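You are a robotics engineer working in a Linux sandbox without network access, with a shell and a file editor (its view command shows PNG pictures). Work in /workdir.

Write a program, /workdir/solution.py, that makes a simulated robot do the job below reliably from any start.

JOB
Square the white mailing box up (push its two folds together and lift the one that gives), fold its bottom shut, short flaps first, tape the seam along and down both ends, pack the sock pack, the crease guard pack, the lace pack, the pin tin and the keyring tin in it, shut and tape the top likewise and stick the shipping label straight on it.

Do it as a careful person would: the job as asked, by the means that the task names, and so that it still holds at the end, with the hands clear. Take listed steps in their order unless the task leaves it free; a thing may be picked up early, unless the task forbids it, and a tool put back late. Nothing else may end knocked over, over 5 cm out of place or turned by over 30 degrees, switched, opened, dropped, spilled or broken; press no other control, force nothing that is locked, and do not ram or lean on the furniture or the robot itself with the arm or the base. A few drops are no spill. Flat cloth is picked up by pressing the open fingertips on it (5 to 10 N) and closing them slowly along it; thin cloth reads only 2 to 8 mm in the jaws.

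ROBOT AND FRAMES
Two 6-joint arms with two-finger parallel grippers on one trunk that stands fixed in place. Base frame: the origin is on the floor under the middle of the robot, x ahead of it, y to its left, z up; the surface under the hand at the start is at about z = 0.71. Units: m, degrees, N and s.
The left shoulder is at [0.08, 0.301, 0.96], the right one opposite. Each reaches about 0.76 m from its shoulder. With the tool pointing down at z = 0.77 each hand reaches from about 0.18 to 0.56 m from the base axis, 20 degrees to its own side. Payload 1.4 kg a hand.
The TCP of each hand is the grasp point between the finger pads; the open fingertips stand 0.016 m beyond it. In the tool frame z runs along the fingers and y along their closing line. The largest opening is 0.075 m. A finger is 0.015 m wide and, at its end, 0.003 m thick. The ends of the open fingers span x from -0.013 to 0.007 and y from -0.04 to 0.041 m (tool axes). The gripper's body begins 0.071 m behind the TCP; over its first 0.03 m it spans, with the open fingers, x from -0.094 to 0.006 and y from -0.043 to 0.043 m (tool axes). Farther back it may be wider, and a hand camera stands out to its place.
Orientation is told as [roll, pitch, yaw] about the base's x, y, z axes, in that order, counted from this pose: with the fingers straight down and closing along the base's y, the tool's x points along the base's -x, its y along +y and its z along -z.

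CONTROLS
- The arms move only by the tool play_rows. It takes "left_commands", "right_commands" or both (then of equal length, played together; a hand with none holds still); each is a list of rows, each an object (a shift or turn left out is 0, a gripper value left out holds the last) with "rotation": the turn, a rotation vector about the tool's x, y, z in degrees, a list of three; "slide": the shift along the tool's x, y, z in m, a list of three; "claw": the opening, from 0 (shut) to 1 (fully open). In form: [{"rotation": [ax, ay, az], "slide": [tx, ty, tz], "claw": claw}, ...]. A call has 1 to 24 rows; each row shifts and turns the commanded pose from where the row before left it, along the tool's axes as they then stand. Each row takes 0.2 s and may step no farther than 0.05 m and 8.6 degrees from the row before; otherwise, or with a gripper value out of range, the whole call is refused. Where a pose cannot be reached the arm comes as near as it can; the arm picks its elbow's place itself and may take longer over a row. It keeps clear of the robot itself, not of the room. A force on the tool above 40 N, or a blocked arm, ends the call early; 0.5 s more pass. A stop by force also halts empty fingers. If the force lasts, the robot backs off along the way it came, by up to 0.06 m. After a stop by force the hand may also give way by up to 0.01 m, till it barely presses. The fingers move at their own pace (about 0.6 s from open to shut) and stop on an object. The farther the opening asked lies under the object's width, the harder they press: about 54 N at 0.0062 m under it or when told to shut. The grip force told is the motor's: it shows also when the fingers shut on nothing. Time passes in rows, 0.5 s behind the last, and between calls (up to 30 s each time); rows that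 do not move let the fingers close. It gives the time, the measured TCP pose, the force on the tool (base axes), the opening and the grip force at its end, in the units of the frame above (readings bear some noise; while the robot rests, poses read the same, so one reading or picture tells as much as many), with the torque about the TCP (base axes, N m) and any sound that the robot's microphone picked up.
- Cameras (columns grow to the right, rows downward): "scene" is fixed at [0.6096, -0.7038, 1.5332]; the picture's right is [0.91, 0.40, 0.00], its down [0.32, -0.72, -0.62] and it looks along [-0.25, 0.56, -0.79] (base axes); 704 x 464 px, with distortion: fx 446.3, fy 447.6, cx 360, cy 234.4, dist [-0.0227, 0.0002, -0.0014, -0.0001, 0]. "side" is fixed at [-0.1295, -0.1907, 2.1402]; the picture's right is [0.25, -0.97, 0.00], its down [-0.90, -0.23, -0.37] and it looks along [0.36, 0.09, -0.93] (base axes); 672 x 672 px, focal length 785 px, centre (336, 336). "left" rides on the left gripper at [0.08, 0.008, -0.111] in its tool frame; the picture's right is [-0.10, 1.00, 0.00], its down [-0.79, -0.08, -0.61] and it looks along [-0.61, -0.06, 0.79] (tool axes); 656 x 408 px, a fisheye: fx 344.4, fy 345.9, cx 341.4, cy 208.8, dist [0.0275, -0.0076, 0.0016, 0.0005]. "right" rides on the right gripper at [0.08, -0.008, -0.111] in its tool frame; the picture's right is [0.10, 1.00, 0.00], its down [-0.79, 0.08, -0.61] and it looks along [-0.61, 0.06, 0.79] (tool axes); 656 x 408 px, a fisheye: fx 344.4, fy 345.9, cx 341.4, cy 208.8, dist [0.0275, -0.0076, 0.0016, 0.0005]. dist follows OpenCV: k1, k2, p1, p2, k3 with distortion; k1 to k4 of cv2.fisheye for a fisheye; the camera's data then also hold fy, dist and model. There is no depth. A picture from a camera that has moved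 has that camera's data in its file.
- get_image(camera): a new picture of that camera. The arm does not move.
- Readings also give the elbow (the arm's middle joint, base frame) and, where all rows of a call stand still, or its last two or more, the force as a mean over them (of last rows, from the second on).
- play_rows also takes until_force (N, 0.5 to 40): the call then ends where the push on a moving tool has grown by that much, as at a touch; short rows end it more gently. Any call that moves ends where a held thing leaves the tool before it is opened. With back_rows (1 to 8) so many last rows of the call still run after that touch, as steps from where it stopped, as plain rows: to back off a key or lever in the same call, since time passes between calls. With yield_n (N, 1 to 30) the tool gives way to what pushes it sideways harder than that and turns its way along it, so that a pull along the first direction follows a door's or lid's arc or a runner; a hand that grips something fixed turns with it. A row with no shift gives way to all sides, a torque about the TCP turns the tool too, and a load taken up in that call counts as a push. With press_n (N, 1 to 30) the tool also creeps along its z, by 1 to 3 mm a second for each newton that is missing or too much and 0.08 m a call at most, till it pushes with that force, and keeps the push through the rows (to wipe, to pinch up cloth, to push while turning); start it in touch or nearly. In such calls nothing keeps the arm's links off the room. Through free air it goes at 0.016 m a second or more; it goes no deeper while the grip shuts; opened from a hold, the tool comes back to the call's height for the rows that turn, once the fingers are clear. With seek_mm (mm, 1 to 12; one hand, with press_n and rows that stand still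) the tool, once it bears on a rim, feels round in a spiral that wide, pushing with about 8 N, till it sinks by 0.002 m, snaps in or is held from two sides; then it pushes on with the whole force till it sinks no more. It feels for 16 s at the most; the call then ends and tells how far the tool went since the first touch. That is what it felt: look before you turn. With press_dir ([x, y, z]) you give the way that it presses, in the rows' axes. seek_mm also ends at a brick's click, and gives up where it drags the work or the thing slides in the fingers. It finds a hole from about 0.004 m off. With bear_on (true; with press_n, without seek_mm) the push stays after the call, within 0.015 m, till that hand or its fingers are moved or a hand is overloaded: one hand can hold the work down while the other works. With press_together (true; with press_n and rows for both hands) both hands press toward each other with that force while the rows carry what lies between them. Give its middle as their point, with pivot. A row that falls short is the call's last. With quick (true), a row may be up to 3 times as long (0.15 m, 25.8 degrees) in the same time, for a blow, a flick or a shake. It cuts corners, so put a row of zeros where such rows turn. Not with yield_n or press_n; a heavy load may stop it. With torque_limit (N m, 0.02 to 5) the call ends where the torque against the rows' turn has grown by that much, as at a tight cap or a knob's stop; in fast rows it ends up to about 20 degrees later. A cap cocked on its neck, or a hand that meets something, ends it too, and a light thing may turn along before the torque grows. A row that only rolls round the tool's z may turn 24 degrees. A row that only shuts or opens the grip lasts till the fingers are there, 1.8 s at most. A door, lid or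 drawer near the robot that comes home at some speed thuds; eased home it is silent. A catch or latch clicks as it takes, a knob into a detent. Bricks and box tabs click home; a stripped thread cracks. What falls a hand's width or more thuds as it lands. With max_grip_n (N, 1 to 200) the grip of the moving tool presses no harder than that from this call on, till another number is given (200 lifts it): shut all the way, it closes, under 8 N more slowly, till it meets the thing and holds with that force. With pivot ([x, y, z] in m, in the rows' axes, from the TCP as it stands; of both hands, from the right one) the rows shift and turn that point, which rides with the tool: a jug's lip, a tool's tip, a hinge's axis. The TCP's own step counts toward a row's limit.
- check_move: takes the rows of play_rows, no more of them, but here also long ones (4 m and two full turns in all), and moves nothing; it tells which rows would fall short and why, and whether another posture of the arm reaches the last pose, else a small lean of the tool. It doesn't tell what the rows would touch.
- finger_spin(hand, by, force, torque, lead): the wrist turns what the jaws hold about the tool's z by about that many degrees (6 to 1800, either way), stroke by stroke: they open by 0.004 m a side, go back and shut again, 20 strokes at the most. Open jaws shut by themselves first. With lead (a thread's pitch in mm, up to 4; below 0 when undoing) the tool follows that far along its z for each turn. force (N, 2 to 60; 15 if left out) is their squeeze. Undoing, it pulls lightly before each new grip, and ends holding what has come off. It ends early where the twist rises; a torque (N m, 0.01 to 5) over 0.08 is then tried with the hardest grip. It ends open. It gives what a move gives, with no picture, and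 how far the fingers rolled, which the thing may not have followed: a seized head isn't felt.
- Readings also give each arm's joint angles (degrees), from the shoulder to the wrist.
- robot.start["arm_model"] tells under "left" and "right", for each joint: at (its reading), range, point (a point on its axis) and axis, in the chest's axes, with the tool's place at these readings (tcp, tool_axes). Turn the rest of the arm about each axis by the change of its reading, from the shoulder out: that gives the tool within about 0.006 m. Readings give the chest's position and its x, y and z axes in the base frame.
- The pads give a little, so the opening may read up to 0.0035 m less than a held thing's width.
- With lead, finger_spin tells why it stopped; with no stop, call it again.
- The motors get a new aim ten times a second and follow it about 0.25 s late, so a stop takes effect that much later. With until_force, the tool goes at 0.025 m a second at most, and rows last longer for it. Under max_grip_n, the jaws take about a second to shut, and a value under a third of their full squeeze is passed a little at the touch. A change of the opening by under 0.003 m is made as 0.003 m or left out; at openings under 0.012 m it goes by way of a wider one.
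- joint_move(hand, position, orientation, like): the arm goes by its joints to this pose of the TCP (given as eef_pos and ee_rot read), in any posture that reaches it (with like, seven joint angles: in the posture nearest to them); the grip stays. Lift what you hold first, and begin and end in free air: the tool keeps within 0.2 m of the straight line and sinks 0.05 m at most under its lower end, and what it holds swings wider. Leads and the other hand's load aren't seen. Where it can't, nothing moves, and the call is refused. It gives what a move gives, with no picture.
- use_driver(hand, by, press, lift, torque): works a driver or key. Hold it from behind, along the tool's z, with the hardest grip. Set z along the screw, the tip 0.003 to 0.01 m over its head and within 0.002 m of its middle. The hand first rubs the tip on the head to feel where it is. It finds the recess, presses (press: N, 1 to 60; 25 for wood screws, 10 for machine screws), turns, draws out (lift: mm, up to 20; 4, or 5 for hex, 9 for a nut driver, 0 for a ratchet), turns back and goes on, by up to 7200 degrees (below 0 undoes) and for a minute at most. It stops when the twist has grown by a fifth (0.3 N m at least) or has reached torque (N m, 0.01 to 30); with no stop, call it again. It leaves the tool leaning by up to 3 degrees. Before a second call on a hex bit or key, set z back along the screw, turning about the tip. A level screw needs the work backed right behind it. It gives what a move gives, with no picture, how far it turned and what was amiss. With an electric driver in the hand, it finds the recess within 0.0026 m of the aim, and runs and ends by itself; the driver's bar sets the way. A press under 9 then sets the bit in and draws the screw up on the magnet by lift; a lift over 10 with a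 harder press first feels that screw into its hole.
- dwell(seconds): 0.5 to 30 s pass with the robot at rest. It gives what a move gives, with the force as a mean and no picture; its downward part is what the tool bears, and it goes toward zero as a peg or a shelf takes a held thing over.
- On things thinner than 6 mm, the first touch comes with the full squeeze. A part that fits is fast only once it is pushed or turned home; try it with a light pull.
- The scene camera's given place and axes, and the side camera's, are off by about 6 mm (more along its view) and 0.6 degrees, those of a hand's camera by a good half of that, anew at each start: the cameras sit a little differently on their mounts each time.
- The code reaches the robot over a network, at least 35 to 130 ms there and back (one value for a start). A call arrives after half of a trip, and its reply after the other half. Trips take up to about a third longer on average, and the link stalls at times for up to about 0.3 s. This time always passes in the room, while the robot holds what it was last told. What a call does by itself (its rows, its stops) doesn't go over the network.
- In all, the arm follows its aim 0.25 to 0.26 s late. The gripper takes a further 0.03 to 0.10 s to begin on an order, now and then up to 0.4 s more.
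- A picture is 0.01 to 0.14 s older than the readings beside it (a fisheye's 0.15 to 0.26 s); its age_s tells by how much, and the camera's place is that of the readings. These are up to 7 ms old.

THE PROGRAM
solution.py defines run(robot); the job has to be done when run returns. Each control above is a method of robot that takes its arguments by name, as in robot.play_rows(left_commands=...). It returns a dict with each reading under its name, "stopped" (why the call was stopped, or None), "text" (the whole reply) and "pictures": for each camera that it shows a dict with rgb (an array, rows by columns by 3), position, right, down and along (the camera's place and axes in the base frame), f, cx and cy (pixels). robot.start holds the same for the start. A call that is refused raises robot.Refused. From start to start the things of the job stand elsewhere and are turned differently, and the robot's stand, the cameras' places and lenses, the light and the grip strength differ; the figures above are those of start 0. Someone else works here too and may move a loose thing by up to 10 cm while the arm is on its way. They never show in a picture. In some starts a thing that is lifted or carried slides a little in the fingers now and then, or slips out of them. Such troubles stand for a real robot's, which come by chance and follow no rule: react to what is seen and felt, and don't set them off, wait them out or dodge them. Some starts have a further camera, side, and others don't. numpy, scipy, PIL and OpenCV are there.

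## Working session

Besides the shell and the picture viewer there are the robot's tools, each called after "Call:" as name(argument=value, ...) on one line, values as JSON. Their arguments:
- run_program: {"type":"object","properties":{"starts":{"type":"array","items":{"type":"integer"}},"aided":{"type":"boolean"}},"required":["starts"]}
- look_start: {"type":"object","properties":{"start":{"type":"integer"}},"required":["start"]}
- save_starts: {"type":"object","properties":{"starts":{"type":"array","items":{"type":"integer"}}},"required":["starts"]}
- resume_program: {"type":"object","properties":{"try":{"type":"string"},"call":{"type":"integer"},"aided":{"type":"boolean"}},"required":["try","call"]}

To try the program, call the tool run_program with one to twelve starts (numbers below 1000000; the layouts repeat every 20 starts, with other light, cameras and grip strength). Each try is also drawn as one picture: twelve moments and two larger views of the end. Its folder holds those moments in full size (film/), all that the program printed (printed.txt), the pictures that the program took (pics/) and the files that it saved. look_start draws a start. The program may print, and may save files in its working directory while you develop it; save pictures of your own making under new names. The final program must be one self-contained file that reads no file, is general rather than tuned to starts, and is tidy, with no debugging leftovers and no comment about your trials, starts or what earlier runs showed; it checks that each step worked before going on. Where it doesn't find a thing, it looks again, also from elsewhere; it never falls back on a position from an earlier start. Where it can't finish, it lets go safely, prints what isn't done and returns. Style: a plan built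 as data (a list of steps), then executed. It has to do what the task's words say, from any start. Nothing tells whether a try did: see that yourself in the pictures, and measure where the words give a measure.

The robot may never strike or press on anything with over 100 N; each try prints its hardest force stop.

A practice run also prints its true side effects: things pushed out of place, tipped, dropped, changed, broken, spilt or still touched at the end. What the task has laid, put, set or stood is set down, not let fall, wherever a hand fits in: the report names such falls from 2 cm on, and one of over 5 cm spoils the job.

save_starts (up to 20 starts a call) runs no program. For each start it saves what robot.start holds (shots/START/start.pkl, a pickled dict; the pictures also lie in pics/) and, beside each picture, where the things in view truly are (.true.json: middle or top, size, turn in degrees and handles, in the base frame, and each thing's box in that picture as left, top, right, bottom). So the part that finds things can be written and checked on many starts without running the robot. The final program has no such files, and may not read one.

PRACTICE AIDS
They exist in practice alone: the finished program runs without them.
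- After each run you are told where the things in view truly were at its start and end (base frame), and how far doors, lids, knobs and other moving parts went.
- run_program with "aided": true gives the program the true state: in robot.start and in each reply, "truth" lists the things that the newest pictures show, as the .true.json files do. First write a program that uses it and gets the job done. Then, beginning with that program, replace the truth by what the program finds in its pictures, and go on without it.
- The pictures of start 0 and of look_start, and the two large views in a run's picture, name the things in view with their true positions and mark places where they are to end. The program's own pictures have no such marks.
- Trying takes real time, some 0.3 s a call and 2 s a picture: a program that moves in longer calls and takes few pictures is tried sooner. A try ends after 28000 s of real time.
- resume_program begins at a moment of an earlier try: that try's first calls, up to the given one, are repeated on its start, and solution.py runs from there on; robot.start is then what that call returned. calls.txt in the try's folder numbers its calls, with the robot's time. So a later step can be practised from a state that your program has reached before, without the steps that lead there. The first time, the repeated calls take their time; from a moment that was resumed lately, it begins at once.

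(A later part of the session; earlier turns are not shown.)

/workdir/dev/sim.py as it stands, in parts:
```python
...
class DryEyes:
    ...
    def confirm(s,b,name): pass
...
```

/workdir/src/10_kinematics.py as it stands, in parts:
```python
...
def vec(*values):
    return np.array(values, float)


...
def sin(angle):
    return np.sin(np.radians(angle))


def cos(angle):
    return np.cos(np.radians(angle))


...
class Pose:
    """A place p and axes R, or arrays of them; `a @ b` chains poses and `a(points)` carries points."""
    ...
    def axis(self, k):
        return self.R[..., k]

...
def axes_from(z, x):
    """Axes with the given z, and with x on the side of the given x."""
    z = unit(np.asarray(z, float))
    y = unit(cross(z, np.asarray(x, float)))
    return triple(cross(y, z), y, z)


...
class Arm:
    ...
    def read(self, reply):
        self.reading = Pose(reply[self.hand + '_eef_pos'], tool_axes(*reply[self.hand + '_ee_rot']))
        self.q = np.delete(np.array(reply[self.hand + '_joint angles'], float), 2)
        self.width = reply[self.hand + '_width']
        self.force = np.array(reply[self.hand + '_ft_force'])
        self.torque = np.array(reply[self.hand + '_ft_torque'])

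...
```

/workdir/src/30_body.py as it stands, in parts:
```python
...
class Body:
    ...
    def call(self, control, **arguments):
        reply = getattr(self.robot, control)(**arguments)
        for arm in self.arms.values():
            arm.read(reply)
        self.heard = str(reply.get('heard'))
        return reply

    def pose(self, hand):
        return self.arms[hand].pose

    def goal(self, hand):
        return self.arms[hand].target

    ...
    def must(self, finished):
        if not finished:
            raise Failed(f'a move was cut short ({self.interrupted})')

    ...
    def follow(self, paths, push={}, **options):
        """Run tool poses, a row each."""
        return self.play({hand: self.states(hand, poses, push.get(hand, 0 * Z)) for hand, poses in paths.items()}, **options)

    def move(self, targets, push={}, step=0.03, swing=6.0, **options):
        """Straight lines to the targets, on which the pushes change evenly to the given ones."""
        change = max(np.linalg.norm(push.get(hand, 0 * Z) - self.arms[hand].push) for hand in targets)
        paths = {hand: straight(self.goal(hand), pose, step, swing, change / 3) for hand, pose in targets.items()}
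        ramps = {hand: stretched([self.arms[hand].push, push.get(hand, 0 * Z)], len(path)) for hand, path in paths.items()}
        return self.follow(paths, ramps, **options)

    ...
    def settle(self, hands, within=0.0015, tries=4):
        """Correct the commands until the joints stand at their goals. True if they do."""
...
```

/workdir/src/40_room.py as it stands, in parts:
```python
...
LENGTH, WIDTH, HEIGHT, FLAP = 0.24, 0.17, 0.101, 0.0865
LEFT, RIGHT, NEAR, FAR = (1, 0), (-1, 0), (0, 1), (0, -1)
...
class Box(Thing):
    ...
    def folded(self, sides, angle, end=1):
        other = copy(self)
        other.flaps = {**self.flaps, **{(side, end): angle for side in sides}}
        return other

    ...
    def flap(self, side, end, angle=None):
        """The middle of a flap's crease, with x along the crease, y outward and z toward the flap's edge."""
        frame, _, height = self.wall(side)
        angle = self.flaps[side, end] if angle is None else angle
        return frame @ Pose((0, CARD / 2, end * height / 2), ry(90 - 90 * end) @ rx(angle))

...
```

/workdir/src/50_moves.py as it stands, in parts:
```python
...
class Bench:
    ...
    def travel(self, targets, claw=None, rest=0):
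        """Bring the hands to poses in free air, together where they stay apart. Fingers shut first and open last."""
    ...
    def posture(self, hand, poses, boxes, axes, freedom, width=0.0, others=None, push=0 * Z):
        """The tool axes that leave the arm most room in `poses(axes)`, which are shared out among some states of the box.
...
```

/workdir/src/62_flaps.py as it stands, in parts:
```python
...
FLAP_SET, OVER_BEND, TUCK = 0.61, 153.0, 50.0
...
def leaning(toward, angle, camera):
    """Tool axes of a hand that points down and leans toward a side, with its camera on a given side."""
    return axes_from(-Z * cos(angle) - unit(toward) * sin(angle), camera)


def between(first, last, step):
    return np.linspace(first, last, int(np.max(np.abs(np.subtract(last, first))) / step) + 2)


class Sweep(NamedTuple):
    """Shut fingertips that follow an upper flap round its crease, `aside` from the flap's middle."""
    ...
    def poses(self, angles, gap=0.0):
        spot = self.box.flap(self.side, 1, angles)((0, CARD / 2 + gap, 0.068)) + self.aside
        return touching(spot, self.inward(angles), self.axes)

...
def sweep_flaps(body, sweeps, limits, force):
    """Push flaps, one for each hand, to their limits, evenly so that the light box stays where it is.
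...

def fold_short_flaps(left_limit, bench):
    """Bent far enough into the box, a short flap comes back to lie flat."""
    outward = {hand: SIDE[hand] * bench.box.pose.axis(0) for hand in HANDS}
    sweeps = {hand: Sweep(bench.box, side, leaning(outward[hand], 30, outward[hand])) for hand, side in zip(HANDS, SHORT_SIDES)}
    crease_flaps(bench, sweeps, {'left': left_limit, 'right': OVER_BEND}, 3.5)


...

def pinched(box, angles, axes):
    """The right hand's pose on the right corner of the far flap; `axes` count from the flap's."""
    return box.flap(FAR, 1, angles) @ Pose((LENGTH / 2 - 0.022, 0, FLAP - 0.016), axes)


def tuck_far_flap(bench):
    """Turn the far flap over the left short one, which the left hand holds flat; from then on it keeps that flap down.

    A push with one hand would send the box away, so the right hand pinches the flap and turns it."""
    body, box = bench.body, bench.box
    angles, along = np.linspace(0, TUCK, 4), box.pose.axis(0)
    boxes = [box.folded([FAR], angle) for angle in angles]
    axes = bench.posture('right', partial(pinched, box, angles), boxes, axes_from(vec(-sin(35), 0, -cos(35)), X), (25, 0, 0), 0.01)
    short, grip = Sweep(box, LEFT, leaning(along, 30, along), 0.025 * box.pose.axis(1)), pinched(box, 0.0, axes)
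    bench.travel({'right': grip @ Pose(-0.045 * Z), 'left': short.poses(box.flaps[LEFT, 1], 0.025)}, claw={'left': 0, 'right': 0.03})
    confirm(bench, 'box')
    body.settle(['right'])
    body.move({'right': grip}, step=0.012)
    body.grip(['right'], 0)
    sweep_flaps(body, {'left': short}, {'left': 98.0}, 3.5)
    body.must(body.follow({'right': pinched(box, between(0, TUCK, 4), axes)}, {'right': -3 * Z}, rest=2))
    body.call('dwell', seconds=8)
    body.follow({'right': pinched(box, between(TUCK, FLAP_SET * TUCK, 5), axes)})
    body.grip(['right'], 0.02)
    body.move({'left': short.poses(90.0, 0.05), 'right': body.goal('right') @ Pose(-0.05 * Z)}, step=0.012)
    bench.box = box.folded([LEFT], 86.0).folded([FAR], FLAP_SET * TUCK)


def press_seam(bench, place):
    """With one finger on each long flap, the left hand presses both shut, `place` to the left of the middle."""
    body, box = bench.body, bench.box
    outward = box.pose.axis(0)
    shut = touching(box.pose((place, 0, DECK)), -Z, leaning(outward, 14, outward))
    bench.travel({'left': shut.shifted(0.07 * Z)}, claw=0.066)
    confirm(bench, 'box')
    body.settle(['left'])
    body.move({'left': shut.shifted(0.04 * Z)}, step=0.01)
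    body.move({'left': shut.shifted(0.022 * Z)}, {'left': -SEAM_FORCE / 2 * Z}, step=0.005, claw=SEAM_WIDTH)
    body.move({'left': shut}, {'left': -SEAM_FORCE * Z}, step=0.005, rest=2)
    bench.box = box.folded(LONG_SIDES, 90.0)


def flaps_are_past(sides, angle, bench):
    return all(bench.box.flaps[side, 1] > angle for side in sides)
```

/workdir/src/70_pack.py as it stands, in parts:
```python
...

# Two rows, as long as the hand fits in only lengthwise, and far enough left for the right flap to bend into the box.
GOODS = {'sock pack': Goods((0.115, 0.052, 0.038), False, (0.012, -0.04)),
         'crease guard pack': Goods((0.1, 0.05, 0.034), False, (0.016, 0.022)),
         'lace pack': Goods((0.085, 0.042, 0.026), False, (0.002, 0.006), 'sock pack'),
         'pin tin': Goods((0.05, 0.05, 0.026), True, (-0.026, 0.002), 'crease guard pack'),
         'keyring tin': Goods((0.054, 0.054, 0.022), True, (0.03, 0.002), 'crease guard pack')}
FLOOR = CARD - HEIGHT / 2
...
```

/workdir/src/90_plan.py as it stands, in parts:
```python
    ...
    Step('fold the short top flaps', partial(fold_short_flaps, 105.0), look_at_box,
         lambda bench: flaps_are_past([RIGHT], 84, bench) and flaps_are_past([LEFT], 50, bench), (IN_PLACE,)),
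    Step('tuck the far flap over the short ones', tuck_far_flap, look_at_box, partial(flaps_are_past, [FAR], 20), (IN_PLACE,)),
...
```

```bash
cd /workdir; cat src/65_tape.py src/75_label.py; cat dev/sim.py dev/t2.py dev/t18.py
```

```text
# ---------------------------------------------------------------- the tape gun

# The gun's axes: the origin is in the middle of the roll, x points from the handle to the head, z is up when it lies.
ROLLER, ROLLER_RADIUS = vec(0.105, -0.0608, 0), 0.012
GUN_CENTRE, GUN_WEIGHT = vec(-0.01, -0.012, 0), 4.3
ROLL_GRIP = Pose(0.036 * rz(75) @ X, axes_from(rz(75) @ -X, rz(75) @ Y))
TAPING_GRIP = Pose((-0.145, -0.028, 0), ry(35))
GUN_BALLS = np.array([(0.03 * cos(a), 0.03 * sin(a), 0, 0.03) for a in range(0, 360, 60)] + [(x, -0.028, 0, 0.016) for x in (-0.175, -0.125, -0.08)]
                     + [(0.1, -0.055, z, 0.018) for z in (-0.012, 0.012)] + [(0.07, -0.045, 0, 0.025)])
GUN_PARTS = [*(Block(Pose(R=rz(angle)), (0.102, 0.042, 0.056)) for angle in (0, 45, 90, 135)),
             block_between((-0.19, -0.04, -0.029), (-0.04, -0.016, 0.017)), block_between((0.04, -0.075, -0.029), (0.12, -0.02, 0.028))]


def lifting_grip(bench):
    """Where the gun lies near the robot, the right hand leans farther, so that its camera clears the trunk."""
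    cramped = np.interp(bench.homes[GUN].p[0], (0.335, 0.375), (1, 0))
    return Pose((-0.105, -0.028, 0.005 * cramped - 0.002), tool_axes(0, 8 + 8 * cramped, 0))


def grip_gun(bench, hand, gun, grip):
    """The right hand takes the gun by its handle, the left one by its roll."""
    body, width = bench.body, 0.023 if hand == 'right' else 0.051
    body.settle([hand])
    body.move({hand: gun @ grip}, step=0.015)
    body.grip([hand], 0)
    note('gripped', hand, body.arms[hand].width, verbose=1) #DEV
    load = Load(GUN, grip, width, GUN_BALLS, GUN_WEIGHT, GUN_CENTRE, ROLLER)
    if not load.fills(body.arms[hand]):
        raise Failed(f'the {hand} hand has missed the tape gun')
    bench.load(OTHER[hand], None)
    bench.load(hand, load)


def take_gun(bench):
    find(bench, GUN)
    gun, grip = bench.things[GUN].pose, lifting_grip(bench)
    bench.travel({'right': gun @ grip @ Pose(-0.06 * Z)}, claw=0.05)
    confirm(bench, GUN)
    grip_gun(bench, 'right', gun, grip)
    bench.body.must(bench.body.move({'right': (gun @ grip).shifted(0.09 * Z)}, step=0.012))


def put_gun_back(bench):
    body, home = bench.body, bench.homes[GUN]
    bench.travel({'right': (home @ bench.loads['right'].grip).shifted(0.09 * Z)}, rest=2)
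    look_at_grip(bench)
    grip = home @ bench.loads['right'].grip
    body.move({'right': grip.shifted(0.012 * Z)}, step=0.015)
    body.settle(['right'], 0.003)
    body.move({'right': grip}, step=0.004)
    bench.load('right', None)
    bench.things[GUN] = bench.things[GUN].at(home)
    body.stay(['right'], rest=2)
    body.grip(['right'], 0.05)
    body.move({'right': grip @ Pose(-0.07 * Z)}, step=0.015)


def meeting_place(bench, grips):
    """A pose of the gun, in free air, in which both hands can hold it so without a great load on their wrists."""
    blocks = bench.obstacles()

    def poses(rows):
        return Pose(rows[..., :3], rz(rows[..., 3]) @ ry(rows[..., 4]) @ rx(rows[..., 5]))

    def score(rows):
        gun, margins, effort = poses(rows[:, None]), [], 0
        for hand, grip in grips.items():
            arm = bench.body.arms[hand]
            q = arm.roughly(gun @ grip @ Pose([0 * Z, -0.06 * Z]))
            droop = np.linalg.norm(joint_torques(hand, q, [(grip.inverse()(GUN_CENTRE), -GUN_WEIGHT * Z)]) / STIFFNESS, axis=-1)
            margins += [joint_margin(q) / 20, arm_balls(arm, q, 0.05).clear_of(blocks) / 0.05, (9 - droop) / 3]
            effort = effort + np.abs(q[:, 1] - arm.goal).max(axis=1) / 1500
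        margins.append(Balls(gun(GUN_BALLS[:, :3])[:, None], GUN_BALLS[:, 3]).clear_of(blocks) / 0.05)
        return np.minimum(np.min(np.broadcast_arrays(*margins), axis=(0, 2)), 1) - effort - (rows[:, 2] - 1) / 2

    best, margin = search(score, (0.3, -0.2, 0.93, -180, -60, -180), (0.55, 0.15, 1.2, 180, 90, 180), count=400)
    note('meet', best, margin, verbose=1) #DEV
    return poses(best)


def pass_gun(bench, taker, grip):
    body, giver = bench.body, OTHER[taker]
    bench.retire([taker])
    bench.travel({giver: meeting_place(bench, {giver: bench.loads[giver].grip, taker: grip}) @ bench.loads[giver].grip})
    body.settle([giver], 0.003)
    bench.keep_hold(giver)
    if giver == 'right':
        look_at_grip(bench)
    gun = body.pose(giver) @ bench.loads[giver].grip.inverse()
    bench.travel({taker: gun @ grip @ Pose(-0.06 * Z)}, claw=0.075)
    grip_gun(bench, taker, gun, grip)
    body.stay(HANDS, claw={giver: 0.075, taker: 0}, rest=4)
    body.move({giver: body.goal(giver) @ Pose(-0.06 * Z)}, step=0.015)
    bench.keep_hold(taker)
    bench.retire([giver])


def gun_is_ready(bench):
    return bench.holder(GUN) == 'right' and bench.loads['right'].grip.R[2, 2] > 0


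def fetch_gun(bench):
    """Only the right hand reaches the gun. To tape, it has to hold it from the side on which it lay, so the left hand turns it over."""
    if not bench.holder(GUN):
        take_gun(bench)
    if bench.holder(GUN) == 'right':
        pass_gun(bench, 'left', ROLL_GRIP)
    pass_gun(bench, 'right', TAPING_GRIP)


def return_gun(bench):
    if gun_is_ready(bench):
        pass_gun(bench, 'left', ROLL_GRIP)
    if bench.holder(GUN) == 'left':
        pass_gun(bench, 'right', lifting_grip(bench))
    if not bench.holder(GUN):
        take_gun(bench)
    put_gun_back(bench)


def gun_is_home(bench):
    return not bench.holder(GUN) and is_near(bench.things[GUN].pose, bench.homes[GUN], 0.03, 12)


# A leg of a stroke: how far the roller is to the right of the box's middle and above its flaps, by what angle the handle
# goes ahead, and the push to the right and upward. The roller rounds the edges in the air, where a push would throw it off.
END, ON_END, ON_TOP = LENGTH / 2 + CARD, LENGTH / 2 + CARD + ROLLER_RADIUS, ROLLER_RADIUS
ONTO_THE_LEFT_END = [(-ON_END, -0.05, 11, push, 0) for push in (0.5, 3.5, 4.5, 5.2, 5.8, 6.4)]
DOWN_THE_RIGHT_END = [(END, ON_TOP + 0.008, 47, 0, 0), (ON_END + 0.014, 0.004, 52, 0, 0), (ON_END + 0.014, -0.014, 57, 0, 0),
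                      (ON_END, -0.016, 57, -0.5, 0)] + [(ON_END, -depth, 57, -4.8, 0) for depth in (0.018, 0.034, 0.048)]
CUTTING = [(ON_END, -0.05, lead, -3.5, 0) for lead in (49, 42, 36, 31)]


def up_the_left_end(push):
    return ([(-ON_END, -depth, lead, push, 0) for depth, lead in ((0.036, 12), (0.022, 15), (0.01, 19))]
            + [(-ON_END, -0.008, 21, 0.5, 0), (-ON_END - 0.002, ON_TOP, 28, 0, 0), (-END, ON_TOP + 0.009, 36, 0, 0)])


def along_the_top(start):
    stops = between(start, END - 0.012, 0.028)
    return ([(start, ON_TOP + 0.01, 41, 0, 0), (start, ON_TOP, 43, 0, -0.5)] + [(along, ON_TOP, 44, 0, -5) for along in stops]
            + [(stops[-1], ON_TOP, 45, 0, -0.5)])


def taping(bench, along, up, lead):
    """The pose of the right hand that holds the gun so."""
    axes = np.column_stack([-Z, X, -Y]) @ rz(lead)
    return bench.box.pose @ Pose(triple(-along, 0, DECK + up), axes) @ Pose(-ROLLER) @ bench.loads['right'].grip


def roll_along(bench, legs, until=None):
    """Run the roller through legs, or till a sound is heard, and steer it along the seam. Gives the leg with that sound.

    The left hand, which bears on the box, pushes back."""
    body, box, arm = bench.body, bench.box, bench.body.arms['right']
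    inside, hold, bearing = box.pose.inverse(), body.goal('left'), body.arms['left'].push[2] * Z
    for leg in legs:
        aside = inside(arm.target(arm.contact))[1] - 0.6 * inside(arm.pose(arm.contact))[1]
        path = straight(body.goal('right'), taping(bench, *leg[:3]).shifted(aside * box.pose.axis(1)), 0.008, least=4)
        pushes = stretched([arm.push, leg[4] * Z - leg[3] * box.pose.axis(0)], len(path))
        body.must(body.follow({'right': path, 'left': [hold] * len(path)}, {'right': pushes, 'left': bearing - pushes * (1, 1, 0)}, rest=1))
        note('leg', *(np.array(leg) * (1000, 1000, 1, 1, 1)).round().astype(int), ((inside(arm.pose(arm.contact)) - DECK * Z) * (-1000, 1000, 1000)).round().astype(int), (body.arms['left'].miss * 1000).round().astype(int), body.heard, verbose=1) #DEV
        if np.linalg.norm(arm.miss) > 0.03:
            raise Failed('the tape gun ran off the box')
        if until and until in body.heard:
            return leg


def finish_strip(bench, start):
    """Lay tape on the top and down the right end, and cut it there by tipping the blade onto it."""
    try:
        roll_along(bench, along_the_top(start) + DOWN_THE_RIGHT_END)
    except Failed:
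        roll_along(bench, DOWN_THE_RIGHT_END)
    cut = roll_along(bench, CUTTING, until='snap')
    roll_along(bench, [(*(cut or CUTTING[-1])[:3], 0, 0), (ON_END + 0.03, -0.04, 40, 0, 0)])
    bench.body.withdraw({'left': 0.04 * Z})
    if not cut:
        raise Failed('the tape was not cut')


def tack_seam(bench):
    """A short strip keeps the flaps shut, so that the left hand can leave the seam to the gun."""
    bench.travel({'right': taping(bench, ON_END + 0.04, 0.01, 45)}, rest=2)
    look_at_grip(bench)
    press_seam(bench, 0.065)
    bench.travel({'right': taping(bench, 0.08, ON_TOP + 0.025, 43)})
    bench.body.settle(['right'], 0.003)
    finish_strip(bench, 0.08)


def tape_seam(bench):
    """One strip from down the left end to down the right one. Only a steep gun gets its roller far down the left end."""
    body, box = bench.body, bench.box
    bench.retire(['left'])
    bench.travel({'right': taping(bench, -ON_END - 0.03, -0.04, 13)}, rest=2)
    look_at_grip(bench)
    legs = ONTO_THE_LEFT_END[:1] + up_the_left_end(0) + along_the_top(0.02 - END)[:5]
    gun = bench.balls('right', body.arms['right'].roughly(taping(bench, *np.transpose(legs)[:3])))
    spot, weight = partial(touching, box.pose((0.084, 0.075, DECK)), -Z), (14 if box.top[2] > 0 else 17) * -Z
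    axes = leaning(box.pose.axis(1) + 0.5 * box.pose.axis(0), 10, box.pose.axis(0))
    bearing = spot(bench.posture('left', spot, [box], axes, (15, 15, 100), others=gun, push=weight))
    bench.travel({'left': bearing.shifted(0.025 * Z)}, claw=0)
    confirm(bench, 'box')
    body.move({'right': taping(bench, -ON_END - 0.012, -0.05, 11)}, step=0.01)
    body.settle(HANDS, 0.003)
    body.move({'left': bearing}, step=0.008)
    body.move({'left': bearing}, {'left': weight}, rest=1)
    stuck = roll_along(bench, ONTO_THE_LEFT_END, until='rip')
    if not stuck:
        raise Failed('the tape did not stick to the left end')
    roll_along(bench, up_the_left_end(max(stuck[3], 4.5)))
    finish_strip(bench, 0.02 - END)


# ---------------------------------------------------------------- the label

# The feeder's axes are those of the label on it: x points away from the end that hangs over.
LABEL_LENGTH, LABEL_WIDTH, LABEL_BITE, LABEL_DROOP, LABEL_SLOPE = 0.114, 0.076, 0.013, 6.0, 32.0
FEEDER_PARTS = [block_between((-0.033, -0.06, -0.075), (0.085, 0.06, 0))]
LABEL_PLACE = Pose((0, -0.045, DECK))
LABEL_BALLS = np.array([(x, y, z, 0.02) for x, z in ((0.0, 0), (0.045, -0.01)) for y in (-0.022, 0.022)])


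def label_axes(slope):
    return axes_from(vec(cos(slope), 0, -sin(slope)), Y)


def take_label(bench):
    """Pinch the end that hangs over the feeder and peel the label off."""
    find(bench, FEEDER)
    body, label, arm, blocks = bench.body, bench.things[FEEDER].pose, bench.body.arms['right'], bench.obstacles(FEEDER)
    pinch = (LABEL_BITE - LABEL_LENGTH / 2) * X

    def room(slope):
        q = arm.roughly(label @ tip_at(pinch, label_axes(slope)) @ Pose([0 * Z, -0.035 * Z]))
        return min(joint_margin(q).min() / 8, bench.balls('right', q, 0.04).clear_of(blocks).min() / 0.012, 1) - slope / 200

    grip = label @ tip_at(pinch, label_axes(max(range(40, 66, 5), key=room)))
    bench.travel({'right': grip @ Pose(-0.035 * Z)}, claw=0.036)
    confirm(bench, FEEDER)
    body.settle(['right'])
    body.move({'right': grip}, step=0.008)
    body.settle(['right'])
    body.grip(['right'], 0)
    body.move({'right': grip.shifted(0.11 * Z)}, step=0.008, rest=2)
    bench.load('right', Load('label', tip_at(pinch, label_axes(0)), 0.001, LABEL_BALLS, contact=pinch))


def label_hanging(place, angle):
    """The hand that holds the label at this angle to the box, with the free end in its place."""
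    free = LABEL_LENGTH - LABEL_BITE - 0.001
    return place @ tip_at(triple(LABEL_LENGTH / 2 - free * cos(angle), 0, free * sin(angle)), label_axes(LABEL_SLOPE))


def dab(body, spots, width):
    """Press on one spot after another. Wiping would drag the box along."""
    heights, forces = np.tile([0.007, 0.007, 0, 0, 0, 0], len(spots)), np.tile([0, 0, 3, 7, 7, 3], len(spots))
    poses = [spots[k // 6].shifted(height * Z) for k, height in enumerate(heights)]
    body.move({'left': poses[0].shifted(0.005 * Z)}, claw=width, rest=1)
    body.follow({'left': poses}, {'left': times(-forces, Z)})


def stick_label(bench):
    """Set the free end down first, lower the rest, hold it with the left hand while the right one leaves, and press it on."""
    body, place = bench.body, bench.box.pose @ LABEL_PLACE
    along, start = place.axis(0), LABEL_SLOPE + LABEL_DROOP
    pressing = partial(touching, place(times(np.linspace(0.045, -0.047, 7), X)), -Z)
    spots = list(pressing(bench.posture('left', pressing, [bench.box], leaning(along, 5, along), (25, 0, 0), 0.056, push=-7 * Z)))
    first = label_hanging(place, start)
    bench.travel({'right': first.shifted(0.05 * Z), 'left': spots[0].shifted(0.06 * Z + 0.04 * along)}, claw={'left': 0.05, 'right': 0})
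    confirm(bench, 'box')
    body.move({'right': first.shifted(0.012 * Z)}, step=0.01)
    body.settle(['right'])
    body.move({'right': first}, step=0.003, rest=1)
    body.follow({'right': label_hanging(place, np.linspace(start, 7, 12))}, rest=2)
    body.move({'left': spots[0].shifted(0.012 * Z)}, step=0.02)
    body.move({'left': spots[0]}, step=0.006)
    body.move({'left': spots[0]}, {'left': -7 * Z}, rest=1)
    body.grip(['right'], 0.012)
    bench.load('right', None)
    body.move({'right': body.goal('right').shifted(-0.04 * along + 0.005 * Z)}, step=0.005, rest=1)
    body.move({'right': body.goal('right').shifted(-0.08 * along + 0.06 * Z)})
    body.withdraw({'left': 0.012 * Z})
    for width, way in (0.056, spots), (0.02, spots[::-1]):
        dab(body, way, width)
        body.withdraw({'left': 0.012 * Z})
    body.withdraw({'left': 0.04 * Z})
# offline perfect robot on any layout
exec(open('/workdir/dev/env.py').read()); exec(open('/workdir/dev/layouts.py').read())
class Nominal:
    offsets=np.zeros(6); base=Pose()
    def __init__(s,h): s.hand=h
W={}; CUR={}
def low(k,v): W[k]=min(W.get(k,999),float(np.min(v)))
LIM={'j':4,'k':9,'r':5,'a':5}
def report():
    s=' '.join('%s %.0f'%kv for kv in sorted(W.items()) if kv[1]<LIM[kv[0][0]]); W.clear(); return s
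_play=Body.play; _commands=Body.commands
def play(s,goals,claw=None,**kw):
    b=CUR['b']; count=max(len(x) for x in goals.values()); B={}; aim=DEV.get('aim','')
    if claw is not None:
        for h in goals: s.arms[h].width=s.robot.w[h]=s.robot.stop(h,claw[h] if isinstance(claw,dict) else claw)
    for h,a in s.arms.items():
        q=stretched([a.state,*goals.get(h,[a.state])],count)[:,:6]; B[h]=b.balls(h,q)
        if h in goals:
            skip=['box','table']+[n for n in b.things if n in aim or (n==FEEDER and 'label' in aim)]
            own=arm_balls(a,q,a.width); low('j'+h[0],joint_margin(q))
            for n,t in b.things.items():
                if n not in skip and not b.holder(n) and not (n in GOODS and 'stick' in aim): low('r'+h[0]+':'+n.split()[0],1000*(B[h] if 'pack' not in aim and 'gun' not in aim else own).without_tips().clear_of(t.blocks()))
    if 1:
        ap=1000*B['left'].apart_from(B['right']); low('apart',ap)
        if ap.min()<-5 and 'gun' not in aim: OUT.append('   apart %.0f in '%ap.min()+'>'.join(f.name for f in traceback.extract_stack()[-6:-1]))
    return _play(s,goals,claw,**kw)
def commands(s,h,st):
    out=_commands(s,h,st); P=Pose([p.p for p in out],np.array([p.R for p in out]))
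    B=arm_balls(Nominal(h),inverse(h,P),s.arms[h].width); d=distances(ROBOT_BLOCKS,B.centres)-B.radii; i=np.unravel_index(d.argmin(),d.shape); low('k%s%d@%.2f'%(h[0],i[1],round(B.centres[i][2]*20)/20),1000*d.min()); return out
Body.play=play; Body.commands=commands
class Dry:
    Refused=KeyError
    def __init__(s,bench): s.b=bench; s.t=0; s.w={h:0.075 for h in HANDS}; s.n=0; bench.body.robot=s
    def stop(s,h,w):
        aim=DEV.get('aim',''); l=s.b.loads[h]
        if l: return max(w,l.width-.001)
        if 'gun' in aim: return max(w,.022 if h=='right' else .05)
        for n,g in GOODS.items():
            if n in aim: return max(w,g.size[1]-.001)
        return w
    def reply(s):
        r={'stopped':None,'heard':'rip snap'}; s.n+=1
        for h,a in s.b.body.arms.items():
            P=forward(h,a.goal); e=Rotation.from_matrix(P.R@np.diag([-1.,1,-1])).as_euler('xyz',degrees=True)
            r.update({h+'_eef_pos':P.p,h+'_ee_rot':e,h+'_joint angles':np.insert(a.goal,2,0),h+'_width':s.w[h],h+'_ft_force':-a.push,h+'_ft_torque':0*Z})
        return r
    def play_rows(s,**kw): s.t+=0.6+0.2*max(len(kw.get(h+'_commands',[])) for h in HANDS); return s.reply()
    def dwell(s,seconds): s.t+=seconds; return s.reply()
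_tg=[0]
def tip_gap(body): _tg[0]-=0.003; return _tg[0]
def glance(*a): return []
def layout(k,raw=False):
    T=layout_truth(k); L=T['shipping label']; lab=Pose(L['centre'],rz(L['yaw']+90))
    a=np.array([(.445,.37,0),(.35,.375,0),(.26,.38,0),(.405,.25,0),(.29,.255,0)])-(.35,.325,0); have=[i for i,n in enumerate(ITEMS) if n in T]
    bb=np.array([T[ITEMS[i]]['centre'] for i in have])*(1,1,0); a=a[have]; a0,b0=a-a.mean(0),bb-bb.mean(0)
    yaw=angle_of((a0*b0).sum(),cross(a0,b0)[:,2].sum()); board=Pose(bb.mean(0)-rz(yaw)@a.mean(0)+.713*Z,rz(yaw))
    sh=np.round(((lab.p[:2]-(.37,-.512))+(board.p[:2]-(.35,.325)))/2/.05)*.05
    mk=lambda P,yaw,size=None:dict(centre=P,yaw=yaw,size=size); y=L['yaw']
    T.update({'prize board':mk(board.p,yaw-90,(.25,.3,.006)),'tan work board':mk(lab((-.005,.072,-.078)),y,(.29,.35,.006)),'red tape gun':mk(lab((-.007,.147,-.046)),y+90),
              'mailing box leaflet':mk(vec(.603+sh[0],.03+sh[1],.843),-90)})
    T.update(EXTRA.get(k,{}))
    return T if raw else {n:true_thing(n,T) for n in ALL()}
EXTRA=pload('/workdir/dev/extra.pkl') if os.path.exists('/workdir/dev/extra.pkl') else {}
class DryEyes:
    def __init__(s,things): s.things=things
    def survey_table(s,b): b.things.update(s.things); b.homes={n:t.pose for n,t in s.things.items()}
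    def find(s,b,name):
        d=directions_for(b,name)
        if name=='box' and 'seam' in DEV['aim']: d={h:(112*SIDE[h],35) for h in HANDS}
        look_over(b,b.things[name].points(),d)
        if name=='box':
            b.taped='seam' in DEV['aim']
            if 'tack' in DEV['aim']: b.box=b.box.folded(SHORT_SIDES,90.)
    def confirm(s,b,name): pass
    def look_at_grip(s,b,h): pass
    def look_at_label(s,b): b.labelled='stick' in DEV['aim']
def new_bench(things):
    start=pickle.load(open('/workdir/shots/0/start.pkl','rb'))
    class R: pass
    r=R(); r.start=start; body=Body(r)
    for h,a in body.arms.items():
        a.mount=a.reading.inverse()@View(h,start['pictures'][h]).pose; a.goal=a.solve(placed(h,*REST))[:6]; a.q=a.goal; a.aim=forward(h,a.goal)
    b=CUR['b']=Bench(body); Dry(b); DEV.update(eyes=DryEyes(things),aim=''); W.clear(); return b
OUT=[]
def begin(b,aim):
    r=report()
    if r: OUT.append('%s: %s'%(DEV['aim'],r))
    DEV['aim']=aim; CUR['acts']=CUR.get('acts',[])+[aim]
def note(*a,look=0,cams=0,verbose=0):
    if a[0] in('clamp','posture','packing','meet') and a[-1]<0.1 or CUR.get('talk'): OUT.append('   %s| '%DEV['aim']+' '.join(map(fmt,a)))
def dry_job(things,first=None,last=None,b=None):
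    b=b or new_bench(things); OUT.clear(); CUR['acts']=[]; aims=[st.aim for st in PLAN]; index=lambda t:next(i for i,a in enumerate(aims) if t in a)
    for st in PLAN[index(first) if first else 0:index(last)+1 if last else None]:
        try: achieve(b,st._replace(tries=2 if st.act is roll_box else 1))
        except Failed as e: OUT.append('STOPPED %s'%e); break
    begin(b,'end'); return b
exec(open('/workdir/dev/sim.py').read())
for k in map(int,sys.argv[1:]):
    t=time.process_time(); th=layout(k); b=dry_job(th); s=work_spot(b,b.box); f=flat_spot(b)
    print('== %d'%k,'flat %.3f %.3f %.0f'%(*f.p[:2],heading(f.axis(0))),'spot %.3f %.3f %.0f'%(*s.p[:2],heading(s.axis(0))),'robot %.0f s, %d calls, cpu %.0f'%(b.body.robot.t,b.body.robot.n,time.process_time()-t),[a.split()[0] for a in CUR['acts'] if a.split()[0] in('draw','push','set')]); print('\n'.join(OUT),flush=True)
exec(open('/workdir/dev/sim.py').read())
def note(*a,**k):
    if a[0]=='packing': OUT.append('%s[%s] %.1f'%(a[1].split()[0],' '.join('%.0f'%v for v in a[2][[1,2,6,7,8,9]]),a[3]))
for k in map(int,sys.argv[1:]):
    th=layout(k); b=new_bench(th); DryEyes(th).survey_table(b); box=Box(Pose()).folded(SHORT_SIDES+LONG_SIDES,90.,-1); s=work_spot(b,box); b.box=box.at(resting(box,s.p,s.R))
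    dry_job(th,'pack the sock','pack the keyring',b); print(k,' '.join(o.replace('pack the ','') for o in OUT),flush=True)
```

```bash
cd /workdir; python3 - <<'EOF'
import re
def sub(path, a, b):
    s=open(path).read(); assert s.count(a)==1, (path, a, s.count(a)); open(path,'w').write(s.replace(a,b))
p='src/70_pack.py'
sub(p,"far enough left for the right flap to bend into the box","far enough right for the left flap to bend into the box")
sub(p,"False, (0.012, -0.04))","False, (-0.012, -0.04))")
sub(p,"False, (0.016, 0.022))","False, (-0.016, 0.022))")
sub(p,"(0.002, 0.006), 'sock pack')","(-0.002, 0.006), 'sock pack')")
sub(p,"(-0.026, 0.002), 'crease","(0.026, 0.002), 'crease")
sub(p,"(0.03, 0.002), 'crease","(-0.03, 0.002), 'crease")
p='src/62_flaps.py'
sub(p,"def fold_short_flaps(left_limit, bench):","def fold_short_flaps(right_limit, bench):")
sub(p,"{'left': left_limit, 'right': OVER_BEND}","{'left': OVER_BEND, 'right': right_limit}")
s=open(p).read()
i=s.index("def pinched("); j=s.index("def press_seam(")
s=s[:i]+'''def pinched(box, angles, axes):
    """The left hand's pose on the left corner of the far flap; `axes` count from the flap's."""
    return box.flap(FAR, 1, angles) @ Pose((0.022 - LENGTH / 2, 0, FLAP - 0.016), axes)


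def tuck_far_flap(bench):
    """Turn the far flap over the right short one, which the right hand holds flat; from then on it keeps that flap down.

    A push with one hand would send the box away, so the left hand pinches the flap and turns it."""
    body, box = bench.body, bench.box
    angles, outward = np.linspace(0, TUCK, 4), -box.pose.axis(0)
    boxes = [box.folded([FAR], angle) for angle in angles]
    axes = bench.posture('left', partial(pinched, box, angles), boxes, axes_from(vec(sin(35), 0, -cos(35)), -X), (25, 0, 0), 0.01)
    short, grip = Sweep(box, RIGHT, leaning(outward, 30, outward), 0.025 * box.pose.axis(1)), pinched(box, 0.0, axes)
    bench.travel({'left': grip @ Pose(-0.045 * Z), 'right': short.poses(box.flaps[RIGHT, 1], 0.025)}, claw={'left': 0.03, 'right': 0})
    confirm(bench, 'box')
    body.settle(['left'])
    body.move({'left': grip}, step=0.012)
    body.grip(['left'], 0)
    sweep_flaps(body, {'right': short}, {'right': 98.0}, 3.5)
    body.must(body.follow({'left': pinched(box, between(0, TUCK, 4), axes)}, {'left': -3 * Z}, rest=2))
    body.call('dwell', seconds=8)
    body.follow({'left': pinched(box, between(TUCK, FLAP_SET * TUCK, 5), axes)})
    body.grip(['left'], 0.02)
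    body.move({'right': short.poses(90.0, 0.05), 'left': body.goal('left') @ Pose(-0.05 * Z)}, step=0.012)
    bench.box = box.folded([RIGHT], 86.0).folded([FAR], FLAP_SET * TUCK)


'''+s[j:]
open(p,'w').write(s)
sub('src/90_plan.py',"flaps_are_past([RIGHT], 84, bench) and flaps_are_past([LEFT], 50, bench)","flaps_are_past([LEFT], 84, bench) and flaps_are_past([RIGHT], 50, bench)")
EOF
cat dev/env.py; cat src/60_box.py src/30_body.py
(python3 dev/t2.py 0 3 5 > /tmp/d1.txt 2>&1 &) ; (python3 dev/t2.py 7 12 17 > /tmp/d2.txt 2>&1 &)
```

```text
import glob,os
os.environ['OPENBLAS_NUM_THREADS']='1'
for _f in sorted(glob.glob('/workdir/src/*.py'))+['/workdir/dev/hooks.py']: exec(compile(open(_f).read(),_f,'exec'))
sys.path.insert(0,'/workdir/tools')
from mont import mont


# ---------------------------------------------------------------- turning the box over

CLAMP_FORCE, CLAMP_WIDTH, FIRM_LEAN = 8.0, 0.04, 15.0


def resting(box, centre, R):
    """The pose of the box when it has these axes and touches the table."""
    return Pose((*centre[:2], TABLE - box.at(Pose(R=R)).points()[:, 2].min()), R)


class Carry:
    """The way of the box, just above the table, between fingertips on its short walls.

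    It comes down `tilted` on an edge, and from there it twists between the fingertips to its goal while the wrists stay up."""

    def __init__(self, bench, tilted, goal, most_lean, most_rise):
        start, self.most_lean, self.most_rise = bench.box.pose, most_lean, most_rise
        distance, angle = start.gap(tilted)
        self.share = np.r_[0, 0, np.linspace(0, 1, 4 * int(max(angle / 9, distance / 0.03, 1)) + 1), 1, 1, 1]
        steps = [resting(bench.box, step.p, step.R) for step in map(partial(start.toward, tilted), self.share[:-2])] + [goal] * 2
        self.poses = stacked(steps)
        self.poses.p[2:-3, 2] += 0.012
        self.inward, self.paths, self.margin = {}, {}, 1.0
        for hand in HANDS:
            self.plan(bench, hand, np.clip(start.R[2].round() + tilted.R[2].round(), -1, 1))

    def plan(self, bench, hand, up):
        """The fingertips bear high up on the wall. They carry weight only while they stand nearly square to it."""
        poses, share = self.poses, self.share
        end = np.sign(poses[0].axis(0)[1]) * SIDE[hand]
        inward = self.inward[hand] = -end * poses.axis(0)
        spots = poses((end * (LENGTH / 2 + CARD), 0.05 * up[1], 0))
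        spots[[0, -1]] -= 0.018 * inward[[0, -1]]
        frames = poses.R.copy()
        frames[-2:] = turn(0.7 * poses[-3].gap(poses[-1])[1] * cross(Z, inward[-1])) @ frames[-3]
        blocks, own = bench.obstacles('box'), bench.box.at(Pose()).blocks()

        def tools(rows, at=slice(None)):
            spin, first, bulge, last = rows.T[..., None]
            lean = first + (last - first) * share[at] + 4 * bulge * share[at] * (1 - share[at])
            R = frames[at] @ rx(spin) @ ry(np.clip(lean, -self.most_lean, self.most_lean) - 90 * end)
            rise = up[2] * (self.most_rise - (CLAMP_WIDTH / 2 + 0.003) * np.abs(sin(spin)) - 0.008 * np.abs(cos(spin)))
            return touching(spots[at] + times(rise, poses[at].axis(2)), inward[at], R, CLAMP_WIDTH)

        def score(rows, at=np.r_[0, 1, 4:len(share) - 4:4, -3, -2, -1]):
            q = bench.body.arms[hand].roughly(tools(rows, at))
            balls = bench.balls(hand, q, CLAMP_WIDTH)
            margins = joint_margin(q) / 8, balls.clear_of(blocks) / 0.015, balls.without_tips().seen_from(poses[at]).clear_of(own) / 0.008
            slant = np.maximum(np.abs(rows[:, 1:]).max(axis=1) - FIRM_LEAN, 0)
            return np.minimum(np.min(margins, axis=(0, 2)), 1) - np.abs(np.diff(q, axis=1)).max(axis=(1, 2)) / 300 - slant / 60

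        span = vec(180, self.most_lean, 8, self.most_lean)
        best, margin = search(score, -span, span, count=200)
        note('clamp', hand, best.round(), margin) #DEV
        self.paths[hand], self.margin = tools(best[None])[0], min(self.margin, margin)

    def run(self, bench):
        if self.margin < -0.6:
            raise Failed('the hands cannot clamp the box where it is')
        body = bench.body

        def tools(at):
            return {hand: path[at] for hand, path in self.paths.items()}

        def pushes(at, force, lift):
            return {hand: force * inward[at] + lift * Z for hand, inward in self.inward.items()}

        bench.travel(tools(0), claw=CLAMP_WIDTH)
        confirm(bench, 'box')
        body.settle(HANDS)
        body.move(tools(1), step=0.007)
        body.move(tools(1), pushes(1, CLAMP_FORCE, 0.55), rest=2)
        body.must(body.follow(tools(slice(2, -2)), pushes(slice(2, -2), CLAMP_FORCE, 0.55), rest=1))
        body.move(tools(-2), pushes(-2, CLAMP_FORCE / 2, -1), step=0.007)
        body.withdraw(pushes(-1, -0.018, 0))
        bench.box = bench.box.at(self.poses[-1]).upright()


def work_spot(bench, box):
    """Where the box stands best when it is this way up, as the pose of its footprint.

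    Bottom up it stands so high that the tape gun reaches its left end only if that is near enough."""
    edge, leaflet = bench.things['table'].pose.p[0], bench.things['leaflet'].pose.p[0]
    left, right = (bench.things[name].points()[:, 1] for name in BOARDS)
    x = min(max(0.365, edge + 0.105), leaflet - (0.15 if box.top[0] > 0.7 else 0.11))
    bottom_up = box.top[2] < -0.7
    y = np.clip(np.clip(-0.04 * bottom_up, right.max() + 0.135, left.min() - 0.135), -0.075 if bottom_up else -0.045, 0.01)
    turned = max(heading(vec(x - 0.06, y)) / 2, -2, bottom_up * (220 * (y + 0.03) + 100 * (x - 0.365)))
    return Pose((x, y, TABLE), rz(90 + turned))


def can_be_led(box):
    return box.pose.R[2, 2] > 0.7 and all(abs(box.flaps[side, 1]) < 15 for side in SHORT_SIDES + LONG_SIDES)


def box_is_placed(bench):
    box = bench.box
    return is_near(box.pose, work_spot(bench, box), 0.022, 7) and not (can_be_led(box) and abs(box.corner - 90) > 6)


def lead_box(bench, goal):
    """Pinch both upper short flaps, and so bring the open box to its goal and back into square."""
    body, box = bench.body, bench.box
    steps = [box.pose, *straight(box.pose, goal, 0.012, 3, least=5)]
    boxes = [box.at(step).sheared(corner) for step, corner in zip(steps, np.linspace(box.corner, 90 + (90 - box.corner) / 5, len(steps)))]
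    paths = {}
    for hand, side in zip(HANDS, SHORT_SIDES):
        edges = stacked([state.flap(side, 1) @ Pose((FLAP - 0.008) * Z) for state in boxes])
        axes = bench.posture(hand, lambda axes: edges[[0, -1]] @ Pose(R=axes), [boxes[0], boxes[-1]], axes_from(-Z, -side[0] * X), (45, 0, 0), 0.04)
        paths[hand] = edges @ Pose(R=axes)
    starts, ends = ({hand: path[at] for hand, path in paths.items()} for at in (0, -1))
    bench.travel({hand: start.shifted(0.05 * Z) for hand, start in starts.items()}, claw=0.045)
    confirm(bench, 'box')
    body.move(starts, step=0.012)
    body.grip(HANDS, 0, 30)
    body.move({hand: start.shifted(0.012 * Z) for hand, start in starts.items()}, step=0.006)
    body.must(body.follow({hand: path.shifted(0.012 * Z) for hand, path in paths.items()}, rest=2))
    body.insist(ends)
    body.move({hand: body.goal(hand).shifted(-0.012 * Z) for hand in HANDS}, step=0.005, rest=1)
    body.move(ends, step=0.005)
    body.grip(HANDS, 0.03)
    body.move({hand: end.shifted(0.05 * Z) for hand, end in ends.items()}, step=0.015)
    bench.box = boxes[-1].sheared(90.0)


def shift_box(bench):
    spot, start = work_spot(bench, bench.box), bench.box.pose
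    goal = resting(bench.box, spot.p, spot.R @ rz(-heading(start.axis(0))) @ start.R)
    if can_be_led(bench.box):
        lead_box(bench, goal)
    else:
        Carry(bench, goal, goal, 50, 0.025).run(bench)


def roll_box(bench):
    """Tip the box over by a quarter turn, away from the robot; or first shift it, if the hands have no room for that."""
    start = bench.box.pose
    rolled = rx(90) @ rz(-heading(start.axis(0))) @ start.R
    spot = work_spot(bench, bench.box.at(Pose(R=rz(90) @ rolled)))
    goal = resting(bench.box, spot.p, spot.R @ rolled)
    depth = WIDTH / 2 + CARD if abs(rolled[2, 2]) > 0.7 else HEIGHT / 2 + FLAP
    tilted = goal.turned(turn(-(8 if goal.p[2] > start.p[2] else 20) * spot.axis(0)), spot(depth * Y))
    carry = Carry(bench, tilted, goal, FIRM_LEAN, 0.039)
    if carry.margin > 0.1 or box_is_placed(bench):
        carry.run(bench)
    else:
        shift_box(bench)


# ---------------------------------------------------------------- moving and looking

def straight(start, end, step=0.03, swing=6.0, least=1):
    """Poses along a straight line, without the first."""
    distance, angle = start.gap(end)
    count = int(np.ceil(max(distance / step, angle / swing, least, 1)))
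    return [start.toward(end, i / count) for i in range(1, count + 1)]


def stretched(path, count):
    """A path of joint angles spread over `count` rows, without its first point."""
    path = np.array(path)
    at = np.linspace(0, len(path) - 1, count + 1)[1:]
    return np.column_stack([np.interp(at, np.arange(len(path)), column) for column in path.T])


def for_hand(value, hand):
    return value[hand] if isinstance(value, dict) else value


class Body:
    """Both arms and all cameras. Poses given to it are true poses; it allows for friction and load."""

    def __init__(self, robot):
        self.robot = robot
        self.arms = {hand: Arm(hand, robot.start) for hand in HANDS}
        self.lenses = {hand: View(hand, robot.start['pictures'][hand]) for hand in HANDS}
        self.interrupted = None
        self.heard = ''

    def call(self, control, **arguments):
        reply = getattr(self.robot, control)(**arguments)
        for arm in self.arms.values():
            arm.read(reply)
        self.heard = str(reply.get('heard'))
        return reply

    def pose(self, hand):
        return self.arms[hand].pose

    def goal(self, hand):
        return self.arms[hand].target

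    def commands(self, hand, states):
        """Motor poses that bring the arm through states, a row each. The slow wrist joints are led."""
        arm, out = self.arms[hand], []
        pace = np.gradient(np.vstack([arm.goal, states[:, :6]]), axis=0)[1:]
        pace[-1] = 0
        for q, push, lead in zip(states[:, :6], states[:, 6:], np.clip(pace * JOINT_LAG, -4, 4)):
            arm.slide = np.clip(arm.slide + (q - arm.goal) / 0.3, -1, 1)
            arm.goal, arm.push = q, push
            motors = q + lead + DEAD_BAND * arm.slide - arm.load(q, push) / STIFFNESS + arm.trim
            out.append(forward(hand, np.clip(motors, JOINT_LOW, JOINT_HIGH)))
        return out

    def play(self, goals, claw=None, rest=0, **options):
        """Run states, a row each, on one or both arms. False if the robot cut the move short."""
        count = max(len(path) for path in goals.values())
        goals = {hand: stretched([self.arms[hand].state, *path], count) for hand, path in goals.items()}
        parts = np.array_split(np.arange(count), int(np.ceil((count + rest) / 22)))
        for part in parts:
            rows = self.rows({hand: path[part] for hand, path in goals.items()})
            for hand in rows:
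                rows[hand] += [{} for _ in range(rest if part is parts[-1] else 0)]
                if claw is not None:
                    rows[hand][0]['claw'] = float(np.clip(for_hand(claw, hand) / 0.075, 0, 1))
            if not self.send(rows, **options):
                return False
        return True

    def rows(self, goals):
        aims = {hand: [self.arms[hand].aim] + self.commands(hand, path) for hand, path in goals.items()}
        rows = {hand: [] for hand in goals}
        for steps in zip(*(zip(a, a[1:]) for a in aims.values())):
            gaps = [start.gap(end) for start, end in steps]
            parts = max(1, *(int(np.ceil(max(distance / 0.048, angle / 8.4))) for distance, angle in gaps))
            for hand, (start, end) in zip(aims, steps):
                between = [start.toward(end, k / parts) for k in range(parts)] + [end]
                for before, after in zip(between, between[1:]):
                    change = before.inverse() @ after
                    rows[hand].append({'slide': change.p.tolist(), 'rotation': turn_vector(change.R).tolist()})
                self.arms[hand].aim = end
        return rows

    def send(self, rows, **options):
        for first in range(0, max(map(len, rows.values())), 24):
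            reply = self.call('play_rows', **{h + '_commands': r[first:first + 24] for h, r in rows.items()}, **options)
            short = [f'{key}: {value}' for key, value in reply.items() if 'out of reach' in key or 'short' in key]
            if reply['stopped'] or short:
                self.interrupted = reply['stopped'] or short[0]
                for hand in rows:
                    self.take_up(hand)
                return False
        return True

    def must(self, finished):
        if not finished:
            raise Failed(f'a move was cut short ({self.interrupted})')

    def take_up(self, hand):
        """Make the robot's commanded pose known again after it changed it by itself."""
        arm = self.arms[hand]
        reply = self.call('dwell', seconds=0.5)
        arm.aim, arm.goal, arm.push, arm.trim, arm.slide = arm.reading, arm.q, np.zeros(3), np.zeros(6), np.zeros(6)
        try:
            self.call('joint_move', hand=hand, position=list(reply[hand + '_eef_pos']),
                      orientation=list(reply[hand + '_ee_rot']), like=list(reply[hand + '_joint angles']))
        except self.robot.Refused:
            pass

    def states(self, hand, poses, push=(0, 0, 0)):
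        """The arm's states for poses and for one force, or a force for each pose."""
        poses = list(poses)
        states = np.array([self.arms[hand].solve(*pair) for pair in zip(poses, np.broadcast_to(push, (len(poses), 3)))])
        if joint_margin(states[:, :6]).min() < -1.5:
            raise Failed(f'the {hand} hand cannot reach where it has to go')
        return states

    def follow(self, paths, push={}, **options):
        """Run tool poses, a row each."""
        return self.play({hand: self.states(hand, poses, push.get(hand, 0 * Z)) for hand, poses in paths.items()}, **options)

    def move(self, targets, push={}, step=0.03, swing=6.0, **options):
        """Straight lines to the targets, on which the pushes change evenly to the given ones."""
        change = max(np.linalg.norm(push.get(hand, 0 * Z) - self.arms[hand].push) for hand in targets)
        paths = {hand: straight(self.goal(hand), pose, step, swing, change / 3) for hand, pose in targets.items()}
        ramps = {hand: stretched([self.arms[hand].push, push.get(hand, 0 * Z)], len(path)) for hand, path in paths.items()}
        return self.follow(paths, ramps, **options)

    def swing(self, targets, **options):
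        """To the targets with every joint turning evenly."""
        paths = {}
        for hand, pose in targets.items():
            start, end = self.arms[hand].state, self.states(hand, [pose])[0]
            paths[hand] = stretched([start, end], max(1, int(np.ceil(np.max(np.abs(end - start)[:6] / JOINT_PACE)))))
        return self.play(paths, **options)

    def withdraw(self, shifts, **options):
        """Ease off what the hands push, then move them away."""
        self.move({hand: self.goal(hand) for hand in shifts})
        return self.move({hand: self.goal(hand).shifted(shift) for hand, shift in shifts.items()}, step=0.01, **options)

    def stay(self, hands, **options):
        return self.play({hand: [self.arms[hand].state] for hand in hands}, **options)

    def settle(self, hands, within=0.0015, tries=4):
        """Correct the commands until the joints stand at their goals. True if they do."""
        self.stay(hands, rest=1)
        for _ in range(tries):
            off = []
            for hand in hands:
                arm = self.arms[hand]
                distance, angle = forward(hand, arm.goal).gap(arm.reading)
                if distance > within or angle > 400 * within:
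                    miss = arm.goal - arm.q
                    fix = np.abs(miss) > 0.15
                    arm.trim = np.clip(arm.trim + np.where(miss * arm.slide > 0, 0.85, 0.2) * miss * fix, -MOST_TRIM, MOST_TRIM)
                    arm.slide = np.where(fix, np.sign(miss), arm.slide)
                    off.append(hand)
            if not off:
                return True
            self.stay(off, rest=2)
        return False

    def insist(self, targets):
        """Shift the goals until hands that drag something along have come to their targets."""
        for _ in range(3):
            errors = {hand: (pose(TIP) - self.pose(hand)(TIP)) * (1, 1, 0) for hand, pose in targets.items()}
            note('insist', *(error * 1000 for error in errors.values()), verbose=1) #DEV
            if max(map(np.linalg.norm, errors.values())) > 0.0035:
                self.move({hand: self.goal(hand).shifted(np.clip(0.8 * error, -0.015, 0.015)) for hand, error in errors.items()},
                          {hand: self.arms[hand].push for hand in targets}, step=0.005, rest=2)

    def grip(self, hands, width, force=200):
        self.stay(hands, claw=width, rest=4, max_grip_n=force)

    def look(self, name):
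        view = View(name, self.robot.get_image(camera=name)['pictures'][name])
        if name in HANDS and self.arms[name].mount is not None:
            view.pose = self.pose(name) @ self.arms[name].mount
        return view


def placed(hand, x, y, z, roll=0.0, pitch=0.0, yaw=0.0):
    """A pose given for the left hand, mirrored for the right one."""
    s = SIDE[hand]
    return Pose((x, s * y, z), tool_axes(s * roll, pitch, s * yaw))


OUTER_VIEWS = [(0.30, 0.42, 0.98, 0, 0, 0), (0.38, 0.44, 0.91, 0, 10, -55), (0.30, 0.32, 0.92, -40, -15, -30),
               (0.39, 0.36, 0.90, 10, 8, 25), (0.33, 0.36, 1.08, 0, -45, -25)]
INNER_VIEWS = [(0.30, 0.10, 0.98, 0, 0, 0), (0.33, 0.05, 0.91, -5, 0, -85), (0.33, 0.24, 0.98, 35, -25, 10),
               (0.35, 0.10, 0.90, 5, 0, 35), (0.30, 0.12, 0.95, -35, -10, 10)]
REST = (0.27, 0.45, 0.99, 0, -5, -15)


def survey(body):
    """Photograph the table from many postures and calibrate the arms by it. Gives the pictures."""
    shots = []
    body.swing({hand: placed(hand, *REST) for hand in HANDS}, claw=0.075)
    for inner in HANDS:
        for near, far in zip(INNER_VIEWS, OUTER_VIEWS):
            body.swing({inner: placed(inner, *near), OTHER[inner]: placed(OTHER[inner], *far)}, rest=5)
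            for hand, arm in body.arms.items():
                shots.append((body.look(hand), arm.link_angles(), arm.reading))
        body.swing({hand: placed(hand, *REST) for hand in HANDS})
    calibrate(body.arms, shots)
    return [view for view, _, _ in shots]
```

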